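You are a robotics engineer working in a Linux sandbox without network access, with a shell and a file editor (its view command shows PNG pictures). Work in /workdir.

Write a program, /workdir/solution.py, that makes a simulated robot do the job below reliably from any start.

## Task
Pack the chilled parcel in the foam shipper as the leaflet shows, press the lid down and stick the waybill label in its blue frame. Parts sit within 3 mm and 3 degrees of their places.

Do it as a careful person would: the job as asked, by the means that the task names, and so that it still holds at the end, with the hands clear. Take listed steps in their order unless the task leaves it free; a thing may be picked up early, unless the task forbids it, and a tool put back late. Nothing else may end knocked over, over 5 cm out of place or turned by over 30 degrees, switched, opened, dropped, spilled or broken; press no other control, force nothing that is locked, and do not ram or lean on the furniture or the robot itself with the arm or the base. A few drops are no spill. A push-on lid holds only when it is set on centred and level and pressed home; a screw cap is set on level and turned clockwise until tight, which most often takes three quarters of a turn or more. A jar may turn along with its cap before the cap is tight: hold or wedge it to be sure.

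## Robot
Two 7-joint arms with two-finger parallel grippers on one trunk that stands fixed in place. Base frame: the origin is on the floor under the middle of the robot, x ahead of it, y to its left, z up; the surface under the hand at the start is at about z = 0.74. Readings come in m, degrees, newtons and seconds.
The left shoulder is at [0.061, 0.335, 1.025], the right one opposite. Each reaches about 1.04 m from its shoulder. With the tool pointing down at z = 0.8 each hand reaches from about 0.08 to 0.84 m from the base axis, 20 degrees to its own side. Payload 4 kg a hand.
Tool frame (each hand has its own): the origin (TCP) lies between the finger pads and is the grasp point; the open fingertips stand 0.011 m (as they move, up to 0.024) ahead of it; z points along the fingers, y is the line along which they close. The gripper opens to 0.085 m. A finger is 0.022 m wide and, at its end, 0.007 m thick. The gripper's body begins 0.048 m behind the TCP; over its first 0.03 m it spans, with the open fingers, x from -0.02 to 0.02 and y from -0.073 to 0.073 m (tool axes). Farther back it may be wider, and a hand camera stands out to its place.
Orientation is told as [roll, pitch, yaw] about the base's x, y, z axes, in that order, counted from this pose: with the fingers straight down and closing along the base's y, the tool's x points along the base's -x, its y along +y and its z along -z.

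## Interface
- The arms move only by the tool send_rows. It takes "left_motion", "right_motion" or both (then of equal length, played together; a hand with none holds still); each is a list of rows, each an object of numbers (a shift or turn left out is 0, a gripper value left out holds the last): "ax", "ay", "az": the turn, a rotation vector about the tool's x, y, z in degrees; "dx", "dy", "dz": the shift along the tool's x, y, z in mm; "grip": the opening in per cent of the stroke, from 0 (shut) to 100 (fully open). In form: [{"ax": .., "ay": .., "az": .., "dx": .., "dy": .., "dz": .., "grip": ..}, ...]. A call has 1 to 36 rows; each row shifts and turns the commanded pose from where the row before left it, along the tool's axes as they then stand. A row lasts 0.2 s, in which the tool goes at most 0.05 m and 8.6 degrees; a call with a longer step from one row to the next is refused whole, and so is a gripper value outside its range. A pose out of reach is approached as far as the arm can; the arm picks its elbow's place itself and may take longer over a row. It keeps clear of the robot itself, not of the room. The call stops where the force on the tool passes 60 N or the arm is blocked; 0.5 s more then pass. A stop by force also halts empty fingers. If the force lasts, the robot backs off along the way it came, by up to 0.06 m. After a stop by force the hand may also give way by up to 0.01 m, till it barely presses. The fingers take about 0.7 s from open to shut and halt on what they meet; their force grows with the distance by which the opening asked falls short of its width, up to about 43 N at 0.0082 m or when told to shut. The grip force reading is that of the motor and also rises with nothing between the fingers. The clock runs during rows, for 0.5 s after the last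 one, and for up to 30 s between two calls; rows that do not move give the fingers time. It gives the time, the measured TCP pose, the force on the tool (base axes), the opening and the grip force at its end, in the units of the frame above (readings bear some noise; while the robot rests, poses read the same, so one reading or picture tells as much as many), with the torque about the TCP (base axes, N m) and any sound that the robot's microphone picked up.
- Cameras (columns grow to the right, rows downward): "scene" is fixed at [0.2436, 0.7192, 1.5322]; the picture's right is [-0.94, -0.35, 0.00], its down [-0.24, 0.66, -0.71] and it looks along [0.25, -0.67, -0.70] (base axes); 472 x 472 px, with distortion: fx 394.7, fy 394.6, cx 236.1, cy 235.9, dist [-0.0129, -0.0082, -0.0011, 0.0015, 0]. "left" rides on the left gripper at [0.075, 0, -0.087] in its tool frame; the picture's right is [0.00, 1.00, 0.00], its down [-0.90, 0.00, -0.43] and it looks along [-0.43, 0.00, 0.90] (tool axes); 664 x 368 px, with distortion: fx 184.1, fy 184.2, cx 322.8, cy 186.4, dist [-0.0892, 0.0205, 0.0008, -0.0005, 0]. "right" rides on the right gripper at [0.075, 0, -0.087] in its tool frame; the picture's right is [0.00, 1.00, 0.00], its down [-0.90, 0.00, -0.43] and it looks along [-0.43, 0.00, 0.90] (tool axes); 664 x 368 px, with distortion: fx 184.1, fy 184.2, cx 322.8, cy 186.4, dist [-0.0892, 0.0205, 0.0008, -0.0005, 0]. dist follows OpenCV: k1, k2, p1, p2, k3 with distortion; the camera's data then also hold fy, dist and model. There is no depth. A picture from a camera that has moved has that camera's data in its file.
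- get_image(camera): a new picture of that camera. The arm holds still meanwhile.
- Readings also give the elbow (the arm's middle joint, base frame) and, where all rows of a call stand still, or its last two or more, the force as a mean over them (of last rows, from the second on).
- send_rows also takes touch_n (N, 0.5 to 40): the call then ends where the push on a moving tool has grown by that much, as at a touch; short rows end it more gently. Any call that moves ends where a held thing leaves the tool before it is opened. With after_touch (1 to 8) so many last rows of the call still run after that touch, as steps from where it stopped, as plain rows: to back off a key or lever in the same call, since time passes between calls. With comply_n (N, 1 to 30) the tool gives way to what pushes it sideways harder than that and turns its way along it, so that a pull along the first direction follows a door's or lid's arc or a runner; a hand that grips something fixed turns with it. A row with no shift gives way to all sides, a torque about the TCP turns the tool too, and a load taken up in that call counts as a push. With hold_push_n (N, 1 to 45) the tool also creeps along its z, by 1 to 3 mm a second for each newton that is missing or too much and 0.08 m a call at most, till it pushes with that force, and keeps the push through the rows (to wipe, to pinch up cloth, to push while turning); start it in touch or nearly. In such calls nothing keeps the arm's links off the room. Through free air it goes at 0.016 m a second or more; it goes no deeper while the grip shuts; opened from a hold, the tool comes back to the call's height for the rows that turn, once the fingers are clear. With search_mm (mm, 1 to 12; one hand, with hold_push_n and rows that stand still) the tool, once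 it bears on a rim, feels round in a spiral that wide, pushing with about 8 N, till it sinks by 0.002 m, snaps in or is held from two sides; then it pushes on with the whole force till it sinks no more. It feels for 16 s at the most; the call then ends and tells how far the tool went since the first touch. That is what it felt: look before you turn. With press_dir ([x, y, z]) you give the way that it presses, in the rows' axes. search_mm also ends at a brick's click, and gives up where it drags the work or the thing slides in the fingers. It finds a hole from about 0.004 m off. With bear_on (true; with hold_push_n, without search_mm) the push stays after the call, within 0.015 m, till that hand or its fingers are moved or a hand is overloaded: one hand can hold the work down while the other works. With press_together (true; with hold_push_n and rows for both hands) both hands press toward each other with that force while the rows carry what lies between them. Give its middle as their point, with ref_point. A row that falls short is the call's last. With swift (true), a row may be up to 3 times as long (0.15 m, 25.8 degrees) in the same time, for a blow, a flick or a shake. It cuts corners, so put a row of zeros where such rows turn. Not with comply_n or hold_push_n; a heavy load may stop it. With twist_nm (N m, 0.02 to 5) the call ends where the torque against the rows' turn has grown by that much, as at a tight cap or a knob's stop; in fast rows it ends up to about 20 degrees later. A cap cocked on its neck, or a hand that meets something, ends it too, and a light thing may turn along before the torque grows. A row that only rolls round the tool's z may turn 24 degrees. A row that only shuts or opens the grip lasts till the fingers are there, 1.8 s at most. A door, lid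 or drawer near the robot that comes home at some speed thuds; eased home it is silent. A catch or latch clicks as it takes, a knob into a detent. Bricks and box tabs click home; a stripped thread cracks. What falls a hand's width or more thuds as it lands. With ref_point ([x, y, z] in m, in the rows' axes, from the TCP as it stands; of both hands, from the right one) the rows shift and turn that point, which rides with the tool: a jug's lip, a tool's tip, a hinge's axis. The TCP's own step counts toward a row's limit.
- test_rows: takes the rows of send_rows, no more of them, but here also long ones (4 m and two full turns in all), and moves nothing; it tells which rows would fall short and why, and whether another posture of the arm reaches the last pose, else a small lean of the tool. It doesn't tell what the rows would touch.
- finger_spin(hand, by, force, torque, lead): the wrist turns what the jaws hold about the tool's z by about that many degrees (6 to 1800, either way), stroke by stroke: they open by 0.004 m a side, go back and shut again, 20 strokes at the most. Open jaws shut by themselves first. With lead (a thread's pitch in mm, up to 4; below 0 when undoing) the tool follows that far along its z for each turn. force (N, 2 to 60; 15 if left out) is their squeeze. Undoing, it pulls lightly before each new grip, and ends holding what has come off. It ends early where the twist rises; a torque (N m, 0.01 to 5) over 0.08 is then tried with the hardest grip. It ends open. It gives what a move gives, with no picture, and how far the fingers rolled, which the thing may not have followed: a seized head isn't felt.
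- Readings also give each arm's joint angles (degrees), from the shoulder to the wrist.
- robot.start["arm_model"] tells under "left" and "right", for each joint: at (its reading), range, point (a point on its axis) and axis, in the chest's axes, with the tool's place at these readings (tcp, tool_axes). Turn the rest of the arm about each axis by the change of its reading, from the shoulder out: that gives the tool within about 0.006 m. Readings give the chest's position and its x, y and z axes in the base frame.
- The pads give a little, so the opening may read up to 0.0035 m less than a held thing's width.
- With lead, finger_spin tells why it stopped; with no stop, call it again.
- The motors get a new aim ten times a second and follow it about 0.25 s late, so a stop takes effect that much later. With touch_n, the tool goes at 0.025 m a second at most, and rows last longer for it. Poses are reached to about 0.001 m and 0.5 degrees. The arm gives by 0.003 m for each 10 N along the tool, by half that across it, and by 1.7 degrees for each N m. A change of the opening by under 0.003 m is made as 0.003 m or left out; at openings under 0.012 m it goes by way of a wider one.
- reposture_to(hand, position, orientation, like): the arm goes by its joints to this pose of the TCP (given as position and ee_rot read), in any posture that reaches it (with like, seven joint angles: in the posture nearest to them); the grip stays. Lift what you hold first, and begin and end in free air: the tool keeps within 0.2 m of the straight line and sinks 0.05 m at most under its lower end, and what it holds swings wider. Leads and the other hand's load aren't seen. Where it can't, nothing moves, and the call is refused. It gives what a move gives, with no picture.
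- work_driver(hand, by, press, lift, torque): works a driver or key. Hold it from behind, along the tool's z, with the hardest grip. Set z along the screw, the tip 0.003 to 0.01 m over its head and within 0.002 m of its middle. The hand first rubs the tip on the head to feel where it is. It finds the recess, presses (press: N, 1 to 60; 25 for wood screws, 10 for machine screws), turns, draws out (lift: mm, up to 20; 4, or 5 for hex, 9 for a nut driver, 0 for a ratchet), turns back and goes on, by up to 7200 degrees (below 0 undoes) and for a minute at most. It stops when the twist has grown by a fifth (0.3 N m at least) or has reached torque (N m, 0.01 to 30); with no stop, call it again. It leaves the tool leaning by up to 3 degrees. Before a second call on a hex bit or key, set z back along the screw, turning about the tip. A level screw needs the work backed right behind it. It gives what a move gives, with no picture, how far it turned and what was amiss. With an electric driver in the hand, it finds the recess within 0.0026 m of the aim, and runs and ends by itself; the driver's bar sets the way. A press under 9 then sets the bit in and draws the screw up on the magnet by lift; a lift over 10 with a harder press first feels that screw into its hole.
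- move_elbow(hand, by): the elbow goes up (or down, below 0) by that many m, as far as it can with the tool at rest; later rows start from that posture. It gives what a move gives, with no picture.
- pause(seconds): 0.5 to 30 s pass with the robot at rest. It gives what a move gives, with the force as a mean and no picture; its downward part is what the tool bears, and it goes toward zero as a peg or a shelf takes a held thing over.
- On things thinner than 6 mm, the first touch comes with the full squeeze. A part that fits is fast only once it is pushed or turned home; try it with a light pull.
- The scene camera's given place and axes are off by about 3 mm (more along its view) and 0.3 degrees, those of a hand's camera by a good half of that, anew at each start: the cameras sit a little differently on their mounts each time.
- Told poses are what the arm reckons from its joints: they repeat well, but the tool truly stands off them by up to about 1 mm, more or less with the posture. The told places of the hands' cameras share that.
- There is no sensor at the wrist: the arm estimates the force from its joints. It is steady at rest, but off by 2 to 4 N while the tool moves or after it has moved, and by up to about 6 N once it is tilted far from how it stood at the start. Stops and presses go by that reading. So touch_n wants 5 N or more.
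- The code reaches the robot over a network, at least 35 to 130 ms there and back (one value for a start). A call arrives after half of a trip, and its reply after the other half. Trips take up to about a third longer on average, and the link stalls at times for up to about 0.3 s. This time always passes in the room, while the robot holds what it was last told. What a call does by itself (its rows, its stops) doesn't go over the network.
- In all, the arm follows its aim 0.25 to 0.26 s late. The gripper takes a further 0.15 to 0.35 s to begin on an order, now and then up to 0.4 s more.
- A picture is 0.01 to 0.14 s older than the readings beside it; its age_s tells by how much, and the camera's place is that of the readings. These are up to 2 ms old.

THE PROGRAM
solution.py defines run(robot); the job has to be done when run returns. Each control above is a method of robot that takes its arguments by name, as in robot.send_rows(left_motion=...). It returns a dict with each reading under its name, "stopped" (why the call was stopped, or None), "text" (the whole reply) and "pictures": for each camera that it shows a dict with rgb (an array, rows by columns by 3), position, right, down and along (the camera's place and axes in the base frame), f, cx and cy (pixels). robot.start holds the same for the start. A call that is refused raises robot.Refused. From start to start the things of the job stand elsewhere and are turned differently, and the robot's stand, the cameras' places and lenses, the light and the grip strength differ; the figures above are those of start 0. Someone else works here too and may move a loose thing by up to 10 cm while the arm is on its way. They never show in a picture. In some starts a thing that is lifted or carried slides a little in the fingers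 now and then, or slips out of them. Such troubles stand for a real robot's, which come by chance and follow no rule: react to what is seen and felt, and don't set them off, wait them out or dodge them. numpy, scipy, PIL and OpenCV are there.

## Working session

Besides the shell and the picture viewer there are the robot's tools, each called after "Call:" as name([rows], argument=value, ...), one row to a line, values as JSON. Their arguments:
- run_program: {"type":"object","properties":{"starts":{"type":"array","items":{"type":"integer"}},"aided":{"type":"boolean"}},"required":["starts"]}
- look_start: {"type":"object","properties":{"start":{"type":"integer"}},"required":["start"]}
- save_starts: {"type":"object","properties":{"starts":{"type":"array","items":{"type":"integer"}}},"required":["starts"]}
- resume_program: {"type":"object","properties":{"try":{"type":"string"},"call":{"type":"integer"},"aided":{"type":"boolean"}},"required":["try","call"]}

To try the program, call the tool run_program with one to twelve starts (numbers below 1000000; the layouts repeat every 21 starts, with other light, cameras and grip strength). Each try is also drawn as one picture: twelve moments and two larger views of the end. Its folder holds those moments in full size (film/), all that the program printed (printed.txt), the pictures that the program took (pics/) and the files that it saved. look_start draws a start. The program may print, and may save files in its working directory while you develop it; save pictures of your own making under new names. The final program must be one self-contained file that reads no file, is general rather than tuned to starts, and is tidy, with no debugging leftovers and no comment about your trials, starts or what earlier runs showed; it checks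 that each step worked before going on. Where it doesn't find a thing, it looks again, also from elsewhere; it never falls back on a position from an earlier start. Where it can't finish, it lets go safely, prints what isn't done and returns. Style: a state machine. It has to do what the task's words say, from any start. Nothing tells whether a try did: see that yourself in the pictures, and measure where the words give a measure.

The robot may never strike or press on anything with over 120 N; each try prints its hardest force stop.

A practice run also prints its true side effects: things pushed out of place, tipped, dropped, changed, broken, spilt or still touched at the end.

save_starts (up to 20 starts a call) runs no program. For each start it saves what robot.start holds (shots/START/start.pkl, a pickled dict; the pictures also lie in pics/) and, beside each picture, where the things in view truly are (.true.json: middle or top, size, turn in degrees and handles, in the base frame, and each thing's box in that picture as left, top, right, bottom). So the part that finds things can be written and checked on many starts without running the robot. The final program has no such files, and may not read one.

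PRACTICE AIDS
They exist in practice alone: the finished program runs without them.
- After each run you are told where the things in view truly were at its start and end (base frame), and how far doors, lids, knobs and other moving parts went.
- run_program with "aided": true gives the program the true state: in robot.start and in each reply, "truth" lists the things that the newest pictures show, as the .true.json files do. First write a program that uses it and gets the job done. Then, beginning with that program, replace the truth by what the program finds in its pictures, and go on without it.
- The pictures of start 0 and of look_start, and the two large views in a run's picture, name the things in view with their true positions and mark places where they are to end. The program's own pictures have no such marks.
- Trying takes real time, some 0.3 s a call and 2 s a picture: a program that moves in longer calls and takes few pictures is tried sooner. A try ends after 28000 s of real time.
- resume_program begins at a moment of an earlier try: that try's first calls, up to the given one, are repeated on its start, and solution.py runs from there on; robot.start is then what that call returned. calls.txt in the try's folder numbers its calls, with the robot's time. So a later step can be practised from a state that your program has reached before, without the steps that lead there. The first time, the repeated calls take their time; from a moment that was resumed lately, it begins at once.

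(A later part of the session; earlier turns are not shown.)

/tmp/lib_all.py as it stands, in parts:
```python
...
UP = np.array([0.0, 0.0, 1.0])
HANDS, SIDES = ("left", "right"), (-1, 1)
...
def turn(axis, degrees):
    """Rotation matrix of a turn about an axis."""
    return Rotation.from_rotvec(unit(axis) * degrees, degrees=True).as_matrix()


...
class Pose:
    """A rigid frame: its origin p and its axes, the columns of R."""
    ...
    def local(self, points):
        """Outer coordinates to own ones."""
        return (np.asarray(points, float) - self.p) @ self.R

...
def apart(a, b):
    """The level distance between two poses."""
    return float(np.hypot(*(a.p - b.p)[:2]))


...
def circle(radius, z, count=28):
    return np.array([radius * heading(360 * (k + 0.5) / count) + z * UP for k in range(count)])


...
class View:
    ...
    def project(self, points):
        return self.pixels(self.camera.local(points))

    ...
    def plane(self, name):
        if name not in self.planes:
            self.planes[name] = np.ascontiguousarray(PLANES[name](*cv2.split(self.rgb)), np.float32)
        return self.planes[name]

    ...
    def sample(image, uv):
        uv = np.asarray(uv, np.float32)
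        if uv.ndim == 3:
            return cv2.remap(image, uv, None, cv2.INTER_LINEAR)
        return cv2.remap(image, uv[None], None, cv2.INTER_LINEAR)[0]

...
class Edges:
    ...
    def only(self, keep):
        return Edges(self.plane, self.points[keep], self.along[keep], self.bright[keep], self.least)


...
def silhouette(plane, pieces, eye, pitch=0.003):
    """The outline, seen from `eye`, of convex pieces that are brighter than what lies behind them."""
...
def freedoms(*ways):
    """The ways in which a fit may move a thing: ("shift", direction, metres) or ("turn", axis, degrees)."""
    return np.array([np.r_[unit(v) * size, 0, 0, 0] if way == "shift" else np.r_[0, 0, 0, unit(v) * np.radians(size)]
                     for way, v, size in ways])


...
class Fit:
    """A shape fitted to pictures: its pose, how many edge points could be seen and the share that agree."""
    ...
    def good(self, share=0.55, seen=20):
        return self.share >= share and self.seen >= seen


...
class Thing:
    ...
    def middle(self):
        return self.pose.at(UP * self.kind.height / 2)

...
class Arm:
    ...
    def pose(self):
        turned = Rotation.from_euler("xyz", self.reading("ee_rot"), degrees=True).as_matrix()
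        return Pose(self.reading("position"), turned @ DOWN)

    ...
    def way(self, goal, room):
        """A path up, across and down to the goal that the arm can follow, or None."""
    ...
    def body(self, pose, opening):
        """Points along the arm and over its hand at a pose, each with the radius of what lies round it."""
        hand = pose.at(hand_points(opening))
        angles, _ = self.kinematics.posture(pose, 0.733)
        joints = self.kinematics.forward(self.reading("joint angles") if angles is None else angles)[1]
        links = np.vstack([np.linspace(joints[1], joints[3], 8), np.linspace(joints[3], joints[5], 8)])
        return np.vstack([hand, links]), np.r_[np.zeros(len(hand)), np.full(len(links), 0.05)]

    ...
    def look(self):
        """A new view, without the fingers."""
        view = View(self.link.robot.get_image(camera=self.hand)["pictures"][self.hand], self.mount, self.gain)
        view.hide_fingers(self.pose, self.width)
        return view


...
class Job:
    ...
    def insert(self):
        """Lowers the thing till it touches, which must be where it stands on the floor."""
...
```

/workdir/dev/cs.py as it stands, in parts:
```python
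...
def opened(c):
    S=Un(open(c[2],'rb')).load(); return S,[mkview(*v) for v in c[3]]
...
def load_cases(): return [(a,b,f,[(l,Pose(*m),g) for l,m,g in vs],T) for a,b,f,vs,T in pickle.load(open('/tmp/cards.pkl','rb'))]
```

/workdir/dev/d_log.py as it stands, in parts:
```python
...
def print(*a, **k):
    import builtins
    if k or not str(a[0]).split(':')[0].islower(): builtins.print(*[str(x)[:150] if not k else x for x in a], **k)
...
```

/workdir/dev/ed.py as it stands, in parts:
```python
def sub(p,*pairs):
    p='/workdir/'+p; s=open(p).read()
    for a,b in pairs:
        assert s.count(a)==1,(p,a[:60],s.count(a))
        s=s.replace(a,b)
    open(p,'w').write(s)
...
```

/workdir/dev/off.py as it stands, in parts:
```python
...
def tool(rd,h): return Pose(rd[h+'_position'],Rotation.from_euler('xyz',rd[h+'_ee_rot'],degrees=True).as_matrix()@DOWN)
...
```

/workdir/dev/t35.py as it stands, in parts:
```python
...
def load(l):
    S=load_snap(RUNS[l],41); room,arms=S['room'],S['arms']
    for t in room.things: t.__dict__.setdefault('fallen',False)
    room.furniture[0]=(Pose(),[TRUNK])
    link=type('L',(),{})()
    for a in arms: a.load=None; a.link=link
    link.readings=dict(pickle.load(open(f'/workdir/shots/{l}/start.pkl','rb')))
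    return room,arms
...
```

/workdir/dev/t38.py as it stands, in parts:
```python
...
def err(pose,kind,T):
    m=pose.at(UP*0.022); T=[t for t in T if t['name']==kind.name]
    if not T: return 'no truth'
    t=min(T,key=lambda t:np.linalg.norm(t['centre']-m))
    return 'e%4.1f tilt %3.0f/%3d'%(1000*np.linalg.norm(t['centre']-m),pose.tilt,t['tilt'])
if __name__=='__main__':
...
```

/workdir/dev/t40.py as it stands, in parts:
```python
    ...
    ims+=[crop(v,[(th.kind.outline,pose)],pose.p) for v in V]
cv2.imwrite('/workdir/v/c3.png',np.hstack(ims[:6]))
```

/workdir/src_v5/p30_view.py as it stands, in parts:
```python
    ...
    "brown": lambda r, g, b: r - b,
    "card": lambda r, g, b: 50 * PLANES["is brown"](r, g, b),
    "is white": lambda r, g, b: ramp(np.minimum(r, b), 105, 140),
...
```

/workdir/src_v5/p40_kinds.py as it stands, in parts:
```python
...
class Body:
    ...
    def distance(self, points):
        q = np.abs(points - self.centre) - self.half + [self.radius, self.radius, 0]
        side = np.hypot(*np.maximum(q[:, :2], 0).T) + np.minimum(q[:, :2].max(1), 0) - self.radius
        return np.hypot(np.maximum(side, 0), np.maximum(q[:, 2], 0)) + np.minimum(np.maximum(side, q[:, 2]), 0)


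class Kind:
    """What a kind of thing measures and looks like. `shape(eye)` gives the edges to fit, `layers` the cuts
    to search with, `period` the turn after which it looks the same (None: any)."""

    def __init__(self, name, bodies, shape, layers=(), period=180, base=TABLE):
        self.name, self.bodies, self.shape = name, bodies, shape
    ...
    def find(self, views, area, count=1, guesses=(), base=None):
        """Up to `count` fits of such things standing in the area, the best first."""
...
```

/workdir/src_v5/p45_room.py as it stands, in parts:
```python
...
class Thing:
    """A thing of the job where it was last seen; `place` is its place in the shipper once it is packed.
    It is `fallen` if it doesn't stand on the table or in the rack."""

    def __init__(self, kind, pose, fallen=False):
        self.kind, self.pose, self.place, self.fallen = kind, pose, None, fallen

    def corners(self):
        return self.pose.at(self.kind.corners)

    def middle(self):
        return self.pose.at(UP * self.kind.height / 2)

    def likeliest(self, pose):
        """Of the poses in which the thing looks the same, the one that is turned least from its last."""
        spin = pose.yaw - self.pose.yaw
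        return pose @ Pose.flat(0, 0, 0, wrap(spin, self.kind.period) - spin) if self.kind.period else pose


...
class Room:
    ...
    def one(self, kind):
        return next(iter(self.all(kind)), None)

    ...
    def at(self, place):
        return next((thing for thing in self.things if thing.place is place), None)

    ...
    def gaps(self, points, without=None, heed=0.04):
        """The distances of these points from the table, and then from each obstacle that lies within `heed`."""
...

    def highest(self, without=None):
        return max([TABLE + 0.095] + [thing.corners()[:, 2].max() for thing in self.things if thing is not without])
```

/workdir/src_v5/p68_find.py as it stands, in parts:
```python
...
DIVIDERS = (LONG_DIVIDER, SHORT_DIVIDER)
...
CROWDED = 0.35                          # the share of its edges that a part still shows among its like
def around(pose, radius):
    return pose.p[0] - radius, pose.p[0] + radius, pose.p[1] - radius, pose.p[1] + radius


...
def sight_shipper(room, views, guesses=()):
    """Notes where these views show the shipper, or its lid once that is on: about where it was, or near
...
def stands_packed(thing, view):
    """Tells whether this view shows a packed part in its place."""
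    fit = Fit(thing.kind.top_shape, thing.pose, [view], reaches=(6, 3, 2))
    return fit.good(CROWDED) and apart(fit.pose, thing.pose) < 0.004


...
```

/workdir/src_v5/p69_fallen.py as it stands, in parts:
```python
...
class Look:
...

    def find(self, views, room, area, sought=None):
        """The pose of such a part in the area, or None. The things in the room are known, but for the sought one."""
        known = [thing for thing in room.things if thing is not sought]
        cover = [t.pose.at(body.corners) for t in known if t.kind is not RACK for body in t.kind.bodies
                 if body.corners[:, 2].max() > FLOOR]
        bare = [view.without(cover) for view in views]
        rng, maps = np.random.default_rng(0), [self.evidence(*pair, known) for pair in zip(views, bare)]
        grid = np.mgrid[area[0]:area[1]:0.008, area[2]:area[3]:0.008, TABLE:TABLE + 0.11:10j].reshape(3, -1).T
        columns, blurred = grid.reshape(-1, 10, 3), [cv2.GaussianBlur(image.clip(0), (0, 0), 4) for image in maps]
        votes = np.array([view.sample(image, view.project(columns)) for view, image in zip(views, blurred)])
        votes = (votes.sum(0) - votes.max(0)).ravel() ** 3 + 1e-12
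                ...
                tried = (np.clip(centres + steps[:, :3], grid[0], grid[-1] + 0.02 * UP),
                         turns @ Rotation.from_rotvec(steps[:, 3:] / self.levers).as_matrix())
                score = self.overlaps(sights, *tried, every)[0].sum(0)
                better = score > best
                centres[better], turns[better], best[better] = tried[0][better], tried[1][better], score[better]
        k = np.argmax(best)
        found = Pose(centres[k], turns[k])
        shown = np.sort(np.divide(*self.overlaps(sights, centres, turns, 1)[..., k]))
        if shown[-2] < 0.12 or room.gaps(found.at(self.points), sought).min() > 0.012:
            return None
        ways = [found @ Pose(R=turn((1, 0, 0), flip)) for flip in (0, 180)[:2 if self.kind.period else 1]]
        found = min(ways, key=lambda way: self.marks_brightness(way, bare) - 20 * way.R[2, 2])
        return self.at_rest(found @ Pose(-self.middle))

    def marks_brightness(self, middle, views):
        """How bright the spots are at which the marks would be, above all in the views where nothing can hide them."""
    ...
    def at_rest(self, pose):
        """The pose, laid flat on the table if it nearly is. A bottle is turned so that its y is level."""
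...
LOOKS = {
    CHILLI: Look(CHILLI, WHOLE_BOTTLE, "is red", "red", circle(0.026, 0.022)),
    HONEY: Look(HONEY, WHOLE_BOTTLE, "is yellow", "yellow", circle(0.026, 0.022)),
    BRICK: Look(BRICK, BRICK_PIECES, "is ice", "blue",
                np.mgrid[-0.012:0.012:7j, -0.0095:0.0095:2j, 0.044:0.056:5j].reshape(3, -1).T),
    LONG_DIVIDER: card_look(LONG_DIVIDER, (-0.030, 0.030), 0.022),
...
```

```bash
cd /workdir/dev && cat ed.py off.py t35.py | head -150; cat d_log.py
```

```text
def sub(p,*pairs):
    p='/workdir/'+p; s=open(p).read()
    for a,b in pairs:
        assert s.count(a)==1,(p,a[:60],s.count(a))
        s=s.replace(a,b)
    open(p,'w').write(s)
def cut(p,a,b,new):
    p='/workdir/'+p; s=open(p).read(); i=s.index(a); j=s.index(b,i) if b else len(s)
    open(p,'w').write(s[:i]+new+s[j:])
import glob,pickle,time,sys,os,json
_src=''.join(open(f).read() for f in sorted(glob.glob('/workdir/src/p*.py')))
open('/tmp/lib_all.py','w').write(_src)
sys.path.insert(0,'/tmp')
from lib_all import *
np.set_printoptions(precision=4,suppress=True,linewidth=160)
DOWN=np.diag([-1.0,1.0,-1.0])
def tool(rd,h): return Pose(rd[h+'_position'],Rotation.from_euler('xyz',rd[h+'_ee_rot'],degrees=True).as_matrix()@DOWN)
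def mkview(l,mount=None,gain=1.0):
    v=View(l[2],mount,gain)
    if l[1]!='scene': v.hide_fingers(tool(l[3],l[1]),l[3][l[1]+'_gripper_width'])
    return v
def gain_of(ls):
    c=np.vstack([mkview(l).table_colours() for l in ls])
    return TABLE_COLOUR/np.median(c,0)
def tpose(t):
    yaw=t['yaw']+(90 if t['name'] in('ice brick','waybill label') else 0)
    return Pose.flat(t['centre'][0],t['centre'][1],t['foot_top_z'][0],yaw)
def start_truth(s):
    out=[]
    for c in ('scene','left','right'):
        for t in json.load(open(f'/workdir/shots/{s%21}/pics/000_{c}.true.json'))['things']:
            if not any(o['name']==t['name'] and o['centre']==t['centre'] for o in out): out.append(t)
    return out
def overlay(v,items,sc=2):
    im=cv2.resize(np.clip(v.rgb,0,255).astype(np.uint8)[...,::-1].copy(),None,fx=sc,fy=sc,interpolation=cv2.INTER_CUBIC)
    m=cv2.resize(v.clear,None,fx=sc,fy=sc,interpolation=cv2.INTER_NEAREST)<0.5
    im[m]=(im[m]*0.7+np.array([0,60,0])).astype(np.uint8)
    for shape,pose in items:
        for e in shape(pose.local(v.camera.p)):
            if len(e.points):
                for u in v.project(pose.at(e.points)):
                    cv2.circle(im,(int((u[0]+.5)*sc),int((u[1]+.5)*sc)),1,(255,0,255),-1)
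    return im
KINDS={'foam shipper':SHIPPER,'foam lid':LID,'waybill label':LABEL,'chilli sauce bottle':CHILLI,'honey bottle':HONEY,'ice brick':BRICK}
def load_pics(run):
    run=glob.glob('/workdir/runs/'+run+'*')[0] if not run.startswith('/') else run
    out={}
    with open(run+'/pics.pkl','rb') as f:
        while True:
            try: l=pickle.load(f); out[l[5]]=l
            except EOFError: break
    return out
class Un(pickle.Unpickler):
    def persistent_load(s,p): return [k for k in (SHIPPER,LID,LABEL,RACK,CHILLI,HONEY,BRICK,LONG_DIVIDER,SHORT_DIVIDER) if k.name==p[1]][0] if p[0]=='kind' else PACKING[p[1]] if p[0]=='place' else LABEL_PLACE if p[0]=='labelplace' else None
    def find_class(s,m,n): return globals()[n] if n in globals() and isinstance(globals()[n],type) else super().find_class(m,n)
def load_snap(run,n=10**9):
    run=glob.glob('/workdir/runs/'+run+'*')[0] if not run.startswith('/') else run
    fs=[f for f in sorted(glob.glob(run+'/snap/*.pkl'))]
    if not fs: return {'arms':[]}
    f=([f for f in fs if int(os.path.basename(f)[:4])<=n] or fs[:1])[-1]
    return Un(open(f,'rb')).load()
def runview(run,n,P=None):
    P=P or load_pics(run); l=P[n]; S=load_snap(run,n)
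    a=[a for a in S['arms'] if a.hand==l[1]]
    return (mkview(l,a[0].mount,a[0].gain) if a else mkview(l)),l,S
# planner over all layouts, with a loose thing moved at random
from off import *
RUNS=['045_start%d'%n for n in range(42,54)]+['069_start%d'%n for n in range(54,62)]
def load(l):
    S=load_snap(RUNS[l],41); room,arms=S['room'],S['arms']
    for t in room.things: t.__dict__.setdefault('fallen',False)
    room.furniture[0]=(Pose(),[TRUNK])
    link=type('L',(),{})()
    for a in arms: a.load=None; a.link=link
    link.readings=dict(pickle.load(open(f'/workdir/shots/{l}/start.pkl','rb')))
    return room,arms
def disturb(room,rng,kinds):
    th=rng.choice([t for t in room.things if t.kind in kinds])
    for _ in range(200):
        pose=Pose.flat(*(th.pose.p+rng.uniform(0.04,0.1)*heading(rng.uniform(0,360))),th.pose.yaw+rng.uniform(-20,20)*bool(th.kind.period))
        pts=np.vstack([np.linspace(a,b,6) for a,b in itertools.combinations(th.kind.corners[::max(1,len(th.kind.corners)//16)],2)])
        if room.gaps(pose.at(pts),th)[1:].min()>0.012 and pose.p[0]>0.3:
            th.pose=pose; break
    return th
def play(room,arms):
    o=[]; sh=room.one(SHIPPER); bad=[]
    for place in PACKING:
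      for attempt in range(3):
        loose=sorted(room.loose(place.kind),key=lambda t:apart(t.pose,sh.pose)); target=sh.pose@place.pose
        if not loose: o.append('?'); break
        plan=next(filter(None,itertools.chain((best_plan(room,arms,t,GRASPS[t.kind],target,place) for t in loose),(staging_plan(room,arms,t,target) for t in loose))),None)
        if not plan:
            t=loose[0]; o.append(place.kind.name[0]+'XXX'); bad.append((t.kind.name,t.pose.p[:2].round(3).tolist(),round(t.pose.yaw))); t.pose=target; t.place=place; break
        g=plan.grasp; t=plan.thing
        o.append('%s%s%d%s%s'%(place.kind.name[0],plan.arm.hand[0].upper(),round(np.degrees(np.arcsin(g.tool.R[2,0]))),'x' if t.kind is BRICK and g.opening==0.031 else '','' if plan.place.packed else '>'))
        arms.sort(key=lambda a:a is not plan.arm); t.pose=plan.target(room)
        if plan.place.packed: t.place=place; break
    arm,pads=easiest_press(room,arms,room.one(LID).pose.at([(x,0,LID_TOP) for x in (0,.06,-.06)]))
    o.append('P%d'%round(np.degrees(np.arcsin(pads[0].R[2,0]))) if arm else 'PXXX')
    lab=room.one(LABEL); arm=min(arms,key=lambda a:np.linalg.norm(a.kinematics.shoulder-lab.pose.p)); arm.aim=arm.within_reach(lab.pose@Pose((-0.09,0,0.06),hand_axes(0,30)))
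    [a for a in arms if a is not arm][0].aim=[a for a in arms if a is not arm][0].rest
    lp=label_plan(room,arms)
    if not lp: o.append('LXXX')
    else:
        w=[a for a in arms if a is not lp.arm][0]; lp.arm.aim=lp.arm.within_reach(lp.pick().moved(-0.03*lab.pose.R[:,0]).raised(0.19))
        o.append('L%s%d/%d w%d'%(lp.arm.hand[0],lp.swing,lp.slope,len(lookouts(room,w,lp))))
    arm,pads=easiest_press(room,arms,room.one(LID).pose.at([(x,y,LID_TOP) for x in (0.026,0.052,0,-0.026,-0.052) for y in (0,.034,-.034)]))
    o.append('P%d'%round(np.degrees(np.arcsin(pads[0].R[2,0]))) if arm else 'PXXX')
    return o,bad
if __name__=='__main__':
    mode=sys.argv[1]; rng=np.random.default_rng(int(sys.argv[2]))
    for l in (map(int,sys.argv[3].split(',')) if len(sys.argv)>3 else range(20)):
        room,arms=load(l); t0=time.time(); m=''
        if mode!='none':
            th=disturb(room,rng,{'ship':(SHIPPER,),'lid':(LID,),'brick':(BRICK,),'bottle':(HONEY,CHILLI)}[mode]); m='%s %d'%(th.pose.p[:2].round(3),th.pose.yaw)
        o,bad=play(room,arms)
        print(l,m,'%.0fs'%(time.time()-t0),' '.join(o),bad or '',flush=True)


# ================= development wrapper (not part of the final program) =================
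import pickle, time, traceback, os, sys
_LOG = open('log.txt', 'w', buffering=1)
def dlog(*a): print(*a, file=_LOG)
NAMES = {SHIPPER: 'foam shipper', LID: 'foam lid', LABEL: 'waybill label', CHILLI: 'chilli sauce bottle', HONEY: 'honey bottle',
         BRICK: 'ice brick', LONG_DIVIDER: 'long divider', SHORT_DIVIDER: 'short divider'}
def print(*a, **k):
    import builtins
    if k or not str(a[0]).split(':')[0].islower(): builtins.print(*[str(x)[:150] if not k else x for x in a], **k)
def r1(v, k=1000): return np.round(np.array(v) * k, 1).tolist()
class Spy:
    def __init__(s, robot, n0=0):
        s._r, s.Refused, s.start, s.n, s.truth, s.pics, s.state, s.job = robot, robot.Refused, robot.start, n0, robot.start.get('truth'), [], '', None
        s.first = {}; s.last = ''; s.end = Pose()
    def __getattr__(s, name):
        f = getattr(s._r, name)
        def call(**kw):
            forced = False
            if name == 'send_rows' and DROP and s.job and s.job.plan and s.job.plan.arm.load and (s.job.plan.arm.hand + '_motion') in kw:
                key = s.job.plan.arm.hand + '_motion'; k = DROP(s.job, s, kw[key])
                if k is not None:
                    k = min(k, len(kw[key]) - 1); m = [dict(x) for x in kw[key][:k + 3]]; m += [{} for _ in range(k + 9 - len(m))]
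                    m[k]['grip'] = min(100, 100 * (s.job.plan.arm.width + 0.006) / 0.085); m[k + 4]['grip'] = 0
                    kw = {key: m}; forced = True; dlog('  FORCED DROP', s.job.plan.thing.kind.name, 'row', k)
            r = f(**kw); s.n += 1
            if forced: r['stopped'] = 'forced'
            if name == 'get_image':
                s.truth = r.get('truth')
                s.pics.append((s.state, kw['camera'], r['pictures'][kw['camera']], {k: v for k, v in s.job.link.readings.items() if k not in ('pictures', 'truth', 'arm_model')}, s.truth, s.n))
                with open('pics.pkl', 'ab') as fh: pickle.dump(s.pics.pop(), fh)
                s.report(kw['camera'])
            elif name == 'test_rows':
                if 'fall short' in r['text']: dlog('  #%d test' % s.n, r['text'][:230])
            else:
                h = kw.get('hand') or ('left' if 'left_motion' in kw else 'right')
                if h + '_position' in r:
                    extra = [l for l in r['text'].split('\n') if l and not any(l.startswith(k) for k in ('clock', 'left_', 'right_', 'chest', 'left joints', 'right joints'))]
                    dlog('  #%d t%.1f %s %s n%d' % (s.n, r['clock'], name[:5], h[0], len(kw.get(h + '_motion', []))), r[h + '_position'], 'F', r[h + '_contact_force'], 'w', r[h + '_gripper_width'], r[h + '_grasp_force'],
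                         'q', np.round(r[h + '_joint angles']).astype(int).tolist(), ' '.join(extra)[:200])
            return r
        return call
    def true(s, thing, near):
        T = [t for t in s.truth or [] if t['name'] == NAMES.get(thing.kind)]
        return min(T, key=lambda t: np.linalg.norm(np.array(t['centre']) - near), default=None)
    def report(s, cam):
        job = s.job; plan = job.plan
        msg = '  #%d pic %s' % (s.n, cam)
        lab = isinstance(plan, LabelPlan)
        if lab: s.end = plan.end; plan = None
        if s.truth and not plan and job.room.at(LID_PLACE):
            T = {t['name']: t for t in s.truth}; a, b = T.get('waybill label'), T.get('foam lid')
            if a and b:
                fr = (job.room.one(LID).pose @ s.end).R
                msg += ' | label-lid %s yaw %.1f tilt %s z %s lid tilt %s' % (r1((np.array(a['centre']) - b['centre']) @ fr), wrap(a['yaw'] + 90 - b['yaw'], 180), a['tilt'], a['foot_top_z'], b['tilt'])
            if b: msg += ' | lid true-believed %s' % r1(np.array(b['centre']) - job.room.one(LID).pose.at([0, 0, 0.037]))
        if s.truth and plan:
            th = plan.thing; held = bool(plan.arm.load)
            pose = plan.arm.pose @ plan.in_hand if held else th.pose
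            mid = pose.at([0, 0, th.kind.height / 2]); t = s.true(th, mid)
            if t:
                frame = plan.arm.pose.R if held else job.room.one(SHIPPER).pose.R if th.place else np.eye(3)
                yaw = wrap(t['yaw'] + (90 if th.kind in (BRICK, LABEL) else 0) - pose.yaw, 180) if th.kind.period else 0
                msg += ' | true-believed %s %s yaw %.1f tilt %s' % ('tool' if held else 'box' if th.place else 'base', r1((np.array(t['centre']) - mid) @ frame), yaw, t['tilt'])
            sh = job.room.one(SHIPPER); t = s.true(sh, sh.pose.p)
            if t: msg += ' | shipper %s %.1f' % (r1((np.array(t['centre']) - sh.pose.p)[:2]), wrap(t['yaw'] - sh.pose.yaw, 180))
        dlog(msg)
_fit_init = Fit.__init__
def _fit(self, shape, guess, *a, **k):
    _fit_init(self, shape, guess, *a, **k)
    fr = sys._getframe(1)
    if fr.f_code.co_name == '<genexpr>': fr = sys._getframe(2)
    caller = fr.f_code.co_name
    if caller not in ('find', '<listcomp>', 'racked', 'find_rack', 'find_lid') and not (caller == 'note_slide' and self.share < 0.45):
        R = fr.f_locals['tool'].R if caller == 'note_slide' else np.eye(3)
        if caller == 'note_slide': guess = fr.f_locals['held']
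        dlog('     fit[%s] share %.2f n%d shift %s turn %.1f' % (caller, self.share, self.seen, r1((self.pose.p - guess.p) @ R), self.pose.angle_to(guess)))
Fit.__init__ = _fit
_match = Print.match
_minimize = optimize.minimize
class optimize:
    @staticmethod
    def minimize(*a, **k):
        r = _minimize(*a, **k); dlog('     match', np.round(r.x, 1).tolist(), round(float(-r.fun), 2)); return r
def _m(self, *a, **k):
    return _match(self, *a, **k)
Print.match = _m
KIND_LIST = [SHIPPER, LID, LABEL, RACK, CHILLI, HONEY, BRICK, LONG_DIVIDER, SHORT_DIVIDER]
class Pk(pickle.Pickler):
    def persistent_id(s, o):
        if isinstance(o, Kind): return ('kind', o.name)
        if isinstance(o, Place) and o in PACKING: return ('place', PACKING.index(o))
        if o is LABEL_PLACE: return ('labelplace', 0)
        if isinstance(o, View): return ('none', 0)
        if isinstance(o, Link): return ('link', 0)
        if type(o).__name__ in ('Pose', 'Thing', 'Room', 'Arm', 'Kinematics', 'Plan', 'Grasp', 'Place') and False: return None
class Un(pickle.Unpickler):
    def persistent_load(s, p): return [k for k in KIND_LIST if k.name == p[1]][0] if p[0] == 'kind' else PACKING[p[1]] if p[0] == 'place' else LABEL_PLACE if p[0] == 'labelplace' else None if p[0] == 'none' else s.link
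    def find_class(s, m, n): return globals()[n] if n in globals() and isinstance(globals()[n], type) else super().find_class(m, n)
def snapshot(job, state, n):
    import types
    mod = sys.modules.setdefault(Pose.__module__, types.ModuleType(Pose.__module__))
    for k, v in globals().items():
        if isinstance(v, type) and v.__module__ == Pose.__module__: setattr(mod, k, v)
    os.makedirs('snap', exist_ok=True)
    with open('snap/%04d_%s.pkl' % (n, state), 'wb') as f:
        Pk(f).dump({k: v for k, v in job.__dict__.items() if not callable(v)})
RESUME = None; STOP_AT = None; HOOK = None; DROP = None
def run(robot):
    spy = Spy(robot)
    if RESUME:
        spy.n = int(os.path.basename(RESUME[0]).split('_')[0])
        job = Job.__new__(Job); link = Link(spy); u = Un(open(RESUME[0], 'rb')); u.link = link
        job.__dict__.update(dict(views={}, print=None, pressed=set(), surveys=1)); job.__dict__.update(u.load()); job.link = link
        if job.__dict__.get('lid_pressed'): job.pressed.add(LID)
        for t in job.room.things: t.__dict__.setdefault('fallen', False)
        if job.plan:
            job.plan.__dict__.setdefault('searches', 0); job.plan.__dict__.setdefault('sequel', None); job.plan.__dict__.setdefault('unsure', False)
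        job.__dict__.setdefault('drags', 0)
        if hasattr(job.room, 'furniture'): job.room.furniture[0] = (Pose(), [TRUNK])
        job.__dict__.setdefault('sought', job.plan and job.plan.thing)
        for a in job.arms: a.calibrated = True; a.__dict__.setdefault('load', None)
        if not hasattr(job.room, 'furniture'):
            rack = job.room.one(RACK).pose
            job.room.furniture = [(Pose(), [TRUNK]), (rack @ LEAFLET_FOOT, [LEAFLET]), (rack, NEXT_STATIONS + [BACK_WALL])]
    else:
        job = Job(spy)
    spy.job = job
    def traced(name):
        f = getattr(Job, name)
        def state():
            spy.state = name; t0 = time.process_time()
            p = job.plan
            dlog('== %s #%d t%.1f %s' % (name, spy.n, job.link.readings.get('clock', 0), ('%s %s pitch %d lean %d depth %d cost %.0f' % (p.thing.kind.name, p.arm.hand, np.degrees(np.arcsin(p.grasp.tool.R[2, 0])), p.grasp.tipped.tilt, p.grasp.depth * 1000, p.cost)) if p and name == 'approach' else ''))
            if name == 'choose' and spy.last == 'seek':
                th = job.sought; t = spy.true(th, th.middle())
                dlog('     FOUND', th.kind.name, th.middle().round(3).tolist(), 'tilt %.0f' % th.pose.tilt, th.fallen, t and ('err', r1(t['centre'] - th.middle()), 'tilt', t['tilt']))
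            spy.last = name
            if name == 'let_go': dlog('     LETGO', r1((p.arm.pose.p - p.put(job.room).p) @ job.room.one(SHIPPER).pose.R))
            if name in SNAP_STATES: snapshot(job, name, spy.n)
            if STOP_AT and STOP_AT(job, name): return None
            try:
                return f(job)
            except Setback as e:
                dlog('!! setback', e); raise
            except ValueError:
                dlog(traceback.format_exc()); raise
        state.__name__ = name
        return state
    for name in STATE_NAMES:
        if hasattr(Job, name): setattr(job, name, traced(name))
    try:
        if HOOK: HOOK(job, spy)
        else: run_from(job, RESUME[1]) if RESUME else job.run()
    except Exception:
        dlog(traceback.format_exc()); print(traceback.format_exc()[-600:])
    dlog('== end t%.1f' % job.link.readings.get('clock', 0))
def run_from(job, name):
    real = job.survey
    def once():
        job.survey = real
        return getattr(job, name)
    job.survey = once
    job.run()
STATE_NAMES = 'survey take_stock seek choose approach take hand_over drag carry insert set_down set_lid let_go inspect inspect_lid press_lid recover retry show_divider seek_shipper sight_label pinch_label post_watcher lay_label stick_label press_label inspect_label finish'.split()
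SNAP_STATES = 'choose recover seek hand_over drag pinch_label post_watcher lay_label stick_label show_divider'.split()
def tr(spy, *names):
    for t in spy.truth or []:
        if t['name'] in names: dlog('     truth', t['name'], t['centre'], 'yaw', t['yaw'], 'tilt', t['tilt'], t['foot_top_z'], t['size'])
def snap_path(run, n):
    import glob
    return glob.glob('/workdir/runs/%s/snap/%04d_*.pkl' % (run, n))[0]
def relink(job, spy):
    job.link = Link(spy)
    for a in job.arms: a.link = job.link
```

```bash
cd /workdir && rm -rf src_v6 && cp -r src src_v6 && cd dev && cat > /tmp/e1.py <<'EOF'
import sys; sys.path.insert(0,'/workdir/dev')
from ed import *
sub('src/p30_view.py',('''    "card": lambda r, g, b: 50''','''    "tan": lambda r, g, b: 0.3 * r + 0.7 * g - b,
    "card": lambda r, g, b: 50'''))
sub('src/p40_kinds.py',('''np.minimum(np.maximum(side, q[:, 2]), 0)
''','''np.minimum(np.maximum(side, q[:, 2]), 0)

    def hides(self, points, eye):
        """Tells for each point whether the box stands between it and the eye."""
        shares = (self.centre + np.outer(SIDES, self.half)[:, None] - points) / (eye - points + 1e-9)
        enter, leave = shares.min(0).max(1), shares.max(0).min(1)
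        return (enter > 0.005) & (enter < leave)
'''))
sub('src/p45_room.py',('''    It is `fallen` if it doesn't stand on the table or in the rack."""
''','''    It is `fallen` if it doesn't stand on the table or in the rack; `tried` are the hand's poses that were sent for it."""
'''),('''        self.kind, self.pose, self.place, self.fallen = kind, pose, None, fallen
''','''        self.kind, self.pose, self.place, self.fallen, self.tried = kind, pose, None, fallen, []
'''),('''    def likeliest(self''','''    def was_tried(self, tool):
        fingers = np.outer((0, -0.03), UP)
        return any(np.linalg.norm(tool.at(fingers) - other.at(fingers)) < 0.018 for other in self.tried)

    def likeliest(self'''),('''    def highest(self''','''    def hides(self, points, eye, without):
        """Tells for each point whether a thing stands between it and the eye."""
        return np.any([body.hides(thing.pose.local(points), thing.pose.local(eye))
                       for thing in self.things if thing is not without for body in thing.kind.bodies], 0)

    def highest(self'''))
sub('src/p68_find.py',('''    return fit.good(CROWDED) and apart(fit.pose, thing.pose) < 0.004''','''    return fit.good(0.72 if thing.kind in DIVIDERS else CROWDED) and apart(fit.pose, thing.pose) < 0.004'''))
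sub('src/p69_fallen.py',('''    def find(self, views, room, area, sought=None):
        """The pose of such a part in the area, or None. The things in the room are known, but for the sought one."""
''','''    def find(self, views, room, area, sought=None, glimpse=False):
        """The pose of such a part in the area, or None. The things in the room are known, but for the sought one.
        Two views must show it; for a `glimpse`, one that shows it well will do."""
'''),('''        if shown[-2] < 0.12 or room.gaps(found.at(self.points), sought).min() > 0.012:
            return None
        ways = [found @ Pose(R=turn((1, 0, 0), flip)) for flip in (0, 180)[:2 if self.kind.period else 1]]
        found = min(ways, key=lambda way: self.marks_brightness(way, bare) - 20 * way.R[2, 2])
        return self.at_rest(found @ Pose(-self.middle))
''','''        seen = shown[-2] > 0.12 or glimpse and shown[-1] > 0.6
        if not seen or room.gaps(found.at(self.points), sought).min() > 0.012:
            return None
        fitted = self.kind in DIVIDERS and not glimpse and self.fit_edges(found, views, room, sought)
        ways = [(fitted or found) @ Pose(R=turn((1, 0, 0), flip)) for flip in (0, 180)[:2 if self.kind.period else 1]]
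        found = min(ways, key=lambda way: self.marks_brightness(way, bare) - 20 * way.R[2, 2]) @ Pose(-self.middle)
        return found if fitted else self.at_rest(found)

    def fit_edges(self, middle, views, room, sought):
        """The pose of a divider's middle by those of its edges that nothing hides, or None if too few agree."""
        def fit(guess):
            def shape(eye):
                edges = silhouette("tan", [self.kind.corners - self.middle], eye)
                return [edges.only(~room.hides(guess.at(edges.points), guess.at(eye), sought))]

            turns = [("turn", axis, degrees) for axis, degrees in zip(guess.R.T, (20, 5, 5))]
            return Fit(shape, guess, views, freedoms(*[("shift", v, 0.008) for v in np.eye(3)], *turns), (6, 4, 3, 2, 2))

        best = max((fit(middle @ Pose(R=turn((1, 0, 0), lean))) for lean in (0, 15, -15)),
                   key=lambda fit: (2 * fit.share - 1) * fit.seen)
        return best.pose if best.good(0.65) else None
'''))
EOF
python3 /tmp/e1.py; cat > t41.py <<'EOF'
# find + refinement on all the cases
from cs import *
def err(pose,kind,T):
    m=pose.at(UP*0.022); T=[t for t in T if t['name']==kind.name]
    if not T: return 'no truth'
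    t=min(T,key=lambda t:np.linalg.norm(t['centre']-m))
    return 'e%4.1f tilt %3.0f/%3d'%(1000*np.linalg.norm(t['centre']-m),pose.tilt,t['tilt'])
if __name__=='__main__':
  C=load_cases(); out={}
  for i,c in enumerate(C):
    if i%2!=int(sys.argv[1]): continue
    S,V=opened(c); room,th=S['room'],S['sought']; sight_shipper(room,V); t0=time.time()
    p=LOOKS[th.kind].find(V,room,around(th.pose,0.2),th)
    g=p or LOOKS[th.kind].find(V,room,around(th.pose,0.2),th,True)
    out[i]=g and (g.p,g.R)
    print(i,*c[:2],th.kind.name[:2],'' if p else 'glimpse',g and err(g,th.kind,c[4]),'%.0fs'%(time.time()-t0),flush=True)
  pickle.dump(out,open('/tmp/cf%s.pkl'%sys.argv[1],'wb'))
EOF
(python3 t41.py 0 > /tmp/a0.txt 2>&1 & sleep 1; python3 t41.py 1 > /tmp/a1.txt 2>&1; wait); sort -n /tmp/a0.txt /tmp/a1.txt
```

```text
0 72/84 94 sh  e 4.0 tilt   7/ 10 2s
1 72/86 98 sh  e 1.8 tilt  63/114 1s
2 72/86 112 sh  e 1.0 tilt 101/ 97 1s
3 72/86 135 sh  e 0.8 tilt 100/ 97 1s
4 72/86 159 sh  e 0.6 tilt 100/ 98 1s
5 72/86 173 sh  e 0.8 tilt 100/ 97 1s
6 72/86 201 sh  e 0.7 tilt 100/ 98 1s
7 72/86 215 sh  e 0.3 tilt 100/ 98 1s
8 73/0 69 sh  e 0.8 tilt  92/ 90 1s
9 73/0 86 sh  e 0.8 tilt  65/ 65 1s
10 73/0 113 sh  e95.8 tilt  89/ 90 1s
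11 73/0 160 sh  e94.8 tilt  90/ 90 1s
12 73/2 51 lo  e 5.3 tilt   0/  0 1s
13 73/2 93 sh  e 0.6 tilt  66/113 1s
14 73/2 128 sh  e 0.6 tilt  67/112 1s
15 73/2 154 sh  e 0.7 tilt 102/ 97 1s
16 73/2 200 sh  e 0.8 tilt 103/ 97 1s
17 73/3 52 lo  e 5.1 tilt  57/ 48 1s
18 73/3 98 sh glimpse e 3.4 tilt  14/ 15 2s
19 73/3 206 sh  e 2.5 tilt  89/ 90 1s
20 73/4 53 lo  e 0.7 tilt 112/113 1s
21 73/4 79 lo  e 1.1 tilt 114/113 1s
22 73/4 102 lo  e 1.5 tilt 113/112 1s
23 73/4 125 lo  e 1.2 tilt 114/112 1s
24 73/4 142 lo  e 1.4 tilt  98/ 97 1s
25 73/6 71 sh  e 1.0 tilt 101/ 99 1s
26 73/10 55 lo  e 4.2 tilt  10/ 16 1s
27 73/10 100 sh  e 3.1 tilt   0/  0 1s
28 73/11 53 lo  e 1.7 tilt  40/ 34 1s
29 73/12 51 lo  e 1.7 tilt  48/ 48 1s
30 73/12 106 sh  e 2.1 tilt   6/  7 1s
31 73/13 54 lo  e 1.2 tilt  20/ 21 1s
32 73/15 69 sh  e 3.3 tilt   6/  6 1s
33 73/16 53 lo  e 1.4 tilt  34/ 39 1s
34 73/16 110 sh  e 0.9 tilt  88/ 89 1s
35 73/16 130 sh  e 0.7 tilt  88/ 89 1s
36 73/16 187 sh  e 6.0 tilt   1/  0 1s
37 73/19 53 lo  e 3.1 tilt  19/ 20 1s
```

```bash
cd /workdir/dev && cat cr2.py; cat > cr3.py <<'EOF'
from cs import *
C=load_cases(); F={}
for k in '01': F.update(pickle.load(open('/tmp/cf%s.pkl'%k,'rb')))
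rows_=[]
for i in map(int,sys.argv[1].split(',')):
    c=C[i]; S,V=opened(c); th=S['sought']; p=Pose(*F[i]); row=[]
    for v in V:
        u=v.project(p.at(UP*0.022)[None])[0]; h=60
        im=cv2.getRectSubPix(np.clip(v.rgb*1.3,0,255).astype(np.uint8)[...,::-1].copy(),(2*h,2*h),(float(u[0]),float(u[1])))
        im=cv2.resize(im,None,fx=3,fy=3,interpolation=cv2.INTER_CUBIC)
        for q in v.project(p.at([(x,0,0.044) for x in (-.05,-.04,.04,.05)])): cv2.circle(im,tuple(((q-u+h)*3).astype(int).tolist()),2,(255,0,255),-1)
        cv2.putText(im,str(i),(5,20),0,0.7,(0,255,255),2); row.append(im)
    rows_.append(np.hstack(row))
cv2.imwrite('v/c3.png',np.vstack(rows_))
EOF
python3 cr3.py 1,13,2,20
```

```text
# cr2.py out cols run:n ... : the last review pictures before call n, cropped round the dividers
from off import *
ims=[]
for a in sys.argv[3:]:
    run,n=a.split(':'); P=load_pics(run); ns=[k for k in P if k<=int(n) and P[k][0] in('seek','survey','inspect')][-3:]
    for k in ns:
        v,l,S=runview(run,k,P); T=[t for t in l[4] if 'divider' in t['name'] and 'shelf' not in t['name']]
        c=np.mean([t['centre'] for t in T],0); u=v.project(c[None])[0]
        im=cv2.getRectSubPix(np.clip(v.rgb*1.2,0,255).astype(np.uint8)[...,::-1].copy(),(200,150),(float(u[0]),float(u[1])))
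        im=cv2.resize(im,None,fx=1.3,fy=1.3,interpolation=cv2.INTER_CUBIC); cv2.putText(im,'%s #%d'%(run[4:],k),(3,12),0,0.45,(0,255,255)); ims.append(im)
c=int(sys.argv[2])
while len(ims)%c: ims.append(np.zeros_like(ims[0]))
cv2.imwrite('/workdir/v/'+sys.argv[1]+'.png',np.vstack([np.hstack(ims[i:i+c]) for i in range(0,len(ims),c)]))
```

View /workdir/dev/v/c3.png

```text
The path /workdir/dev/v/c3.png does not exist. Please provide a valid path.
```

```bash
cd /workdir/dev && sed -i "s#'v/c3.png'#'/workdir/v/c3.png'#" cr3.py && python3 cr3.py 1,13,2,20
```

```text
(no output)
```

View /workdir/v/c3.png

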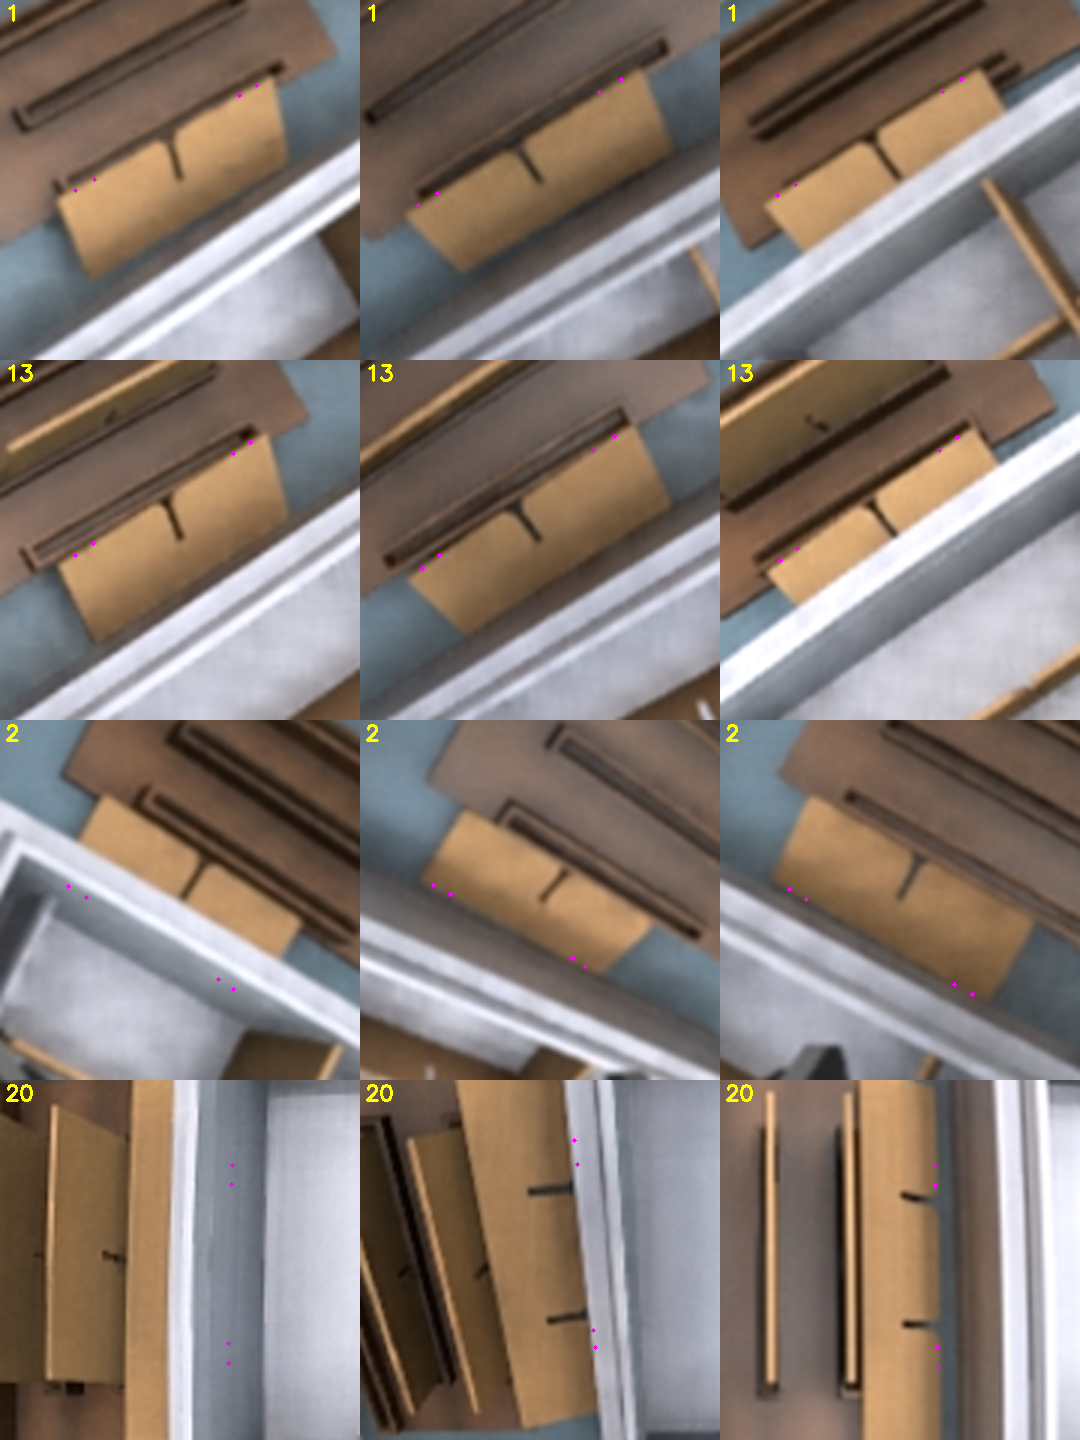

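```bash
cd /workdir/dev && cat > t42.py <<'EOF'
from cs import *
from t41 import err
C=load_cases(); F={}
for k in '01': F.update(pickle.load(open('/tmp/cf%s.pkl'%k,'rb')))
def depth(look,middle,views,pl):
    lines=middle.at(look.marks+np.outer(np.arange(-7,8)/1000,(1,0,0))[:,None])
    profile=np.mean([v.sample(v.plane(pl),v.project(lines)).mean(1) for v in views],0)
    return (np.minimum(profile[:-8],profile[8:])-profile[4:-4]).max()
for i,c in enumerate(C):
    S,V=opened(c); th=S['sought']; look=LOOKS[th.kind]; p=Pose(*F[i])@Pose(look.middle)
    print(i,c[0],th.kind.name[:2],err(Pose(*F[i]),th.kind,c[4]),*['%s %.0f/%.0f'%(pl,*[depth(look,p@Pose(R=turn((1,0,0),f)),V,pl) for f in (0,180)]) for pl in ('tan','brown','light')])
EOF
python3 t42.py
```

```text
0 72/84 sh e 4.0 tilt   7/ 10 tan 3/0 brown 4/-0 light 11/1
1 72/86 sh e 1.8 tilt  63/114 tan 0/14 brown 0/21 light -0/60
2 72/86 sh e 1.0 tilt 101/ 97 tan 13/0 brown 21/0 light 53/-0
3 72/86 sh e 0.8 tilt 100/ 97 tan 15/0 brown 23/-0 light 59/1
4 72/86 sh e 0.6 tilt 100/ 98 tan 16/-1 brown 24/-1 light 62/-1
5 72/86 sh e 0.8 tilt 100/ 97 tan 18/-1 brown 27/-1 light 63/-0
6 72/86 sh e 0.7 tilt 100/ 98 tan 16/-1 brown 25/-1 light 64/1
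7 72/86 sh e 0.3 tilt 100/ 98 tan 17/-1 brown 25/-2 light 51/-1
8 73/0 sh e 0.8 tilt  92/ 90 tan 14/0 brown 21/0 light 56/0
9 73/0 sh e 0.8 tilt  65/ 65 tan 12/0 brown 19/0 light 53/-0
10 73/0 sh e95.8 tilt  89/ 90 tan 31/0 brown 44/1 light 13/1
11 73/0 sh e94.8 tilt  90/ 90 tan 22/0 brown 33/0 light 33/1
12 73/2 lo e 5.3 tilt   0/  0 tan 6/0 brown 8/0 light -2/1
13 73/2 sh e 0.6 tilt  66/113 tan 0/15 brown 0/23 light 0/74
14 73/2 sh e 0.6 tilt  67/112 tan 1/11 brown 0/17 light 0/64
15 73/2 sh e 0.7 tilt 102/ 97 tan 13/0 brown 20/0 light 63/0
16 73/2 sh e 0.8 tilt 103/ 97 tan 13/-0 brown 20/-0 light 63/-1
17 73/3 lo e 5.1 tilt  57/ 48 tan 6/1 brown 9/1 light 28/3
18 73/3 sh e 3.4 tilt  14/ 15 tan 2/0 brown 3/0 light 3/0
19 73/3 sh e 2.5 tilt  89/ 90 tan 26/0 brown 37/0 light 38/1
20 73/4 lo e 0.7 tilt 112/113 tan 11/0 brown 16/1 light 32/1
21 73/4 lo e 1.1 tilt 114/113 tan 10/0 brown 14/0 light 33/1
22 73/4 lo e 1.5 tilt 113/112 tan 11/0 brown 16/1 light 35/0
23 73/4 lo e 1.2 tilt 114/112 tan 11/0 brown 16/0 light 35/0
24 73/4 lo e 1.4 tilt  98/ 97 tan 11/1 brown 17/1 light 26/0
25 73/6 sh e 1.0 tilt 101/ 99 tan 24/0 brown 32/1 light 97/1
26 73/10 lo e 4.2 tilt  10/ 16 tan 1/-1 brown -2/-3 light 3/-2
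27 73/10 sh e 3.1 tilt   0/  0 tan 0/-1 brown 0/-2 light 2/-0
28 73/11 lo e 1.7 tilt  40/ 34 tan 11/1 brown 16/1 light 33/1
29 73/12 lo e 1.7 tilt  48/ 48 tan 9/1 brown 14/1 light 36/1
30 73/12 sh e 2.1 tilt   6/  7 tan 3/0 brown 4/0 light 14/1
31 73/13 lo e 1.2 tilt  20/ 21 tan 2/0 brown 3/0 light 7/-2
32 73/15 sh e 3.3 tilt   6/  6 tan 0/-0 brown 0/-0 light -1/0
33 73/16 lo e 1.4 tilt  34/ 39 tan 5/0 brown 8/1 light 25/1
34 73/16 sh e 0.9 tilt  88/ 89 tan 31/-0 brown 45/0 light 40/0
35 73/16 sh e 0.7 tilt  88/ 89 tan 26/-0 brown 37/-0 light 44/-0
36 73/16 sh e 6.0 tilt   1/  0 tan 1/0 brown 2/-0 light 7/0
37 73/19 lo e 3.1 tilt  19/ 20 tan 2/0 brown 3/0 light 9/1
```

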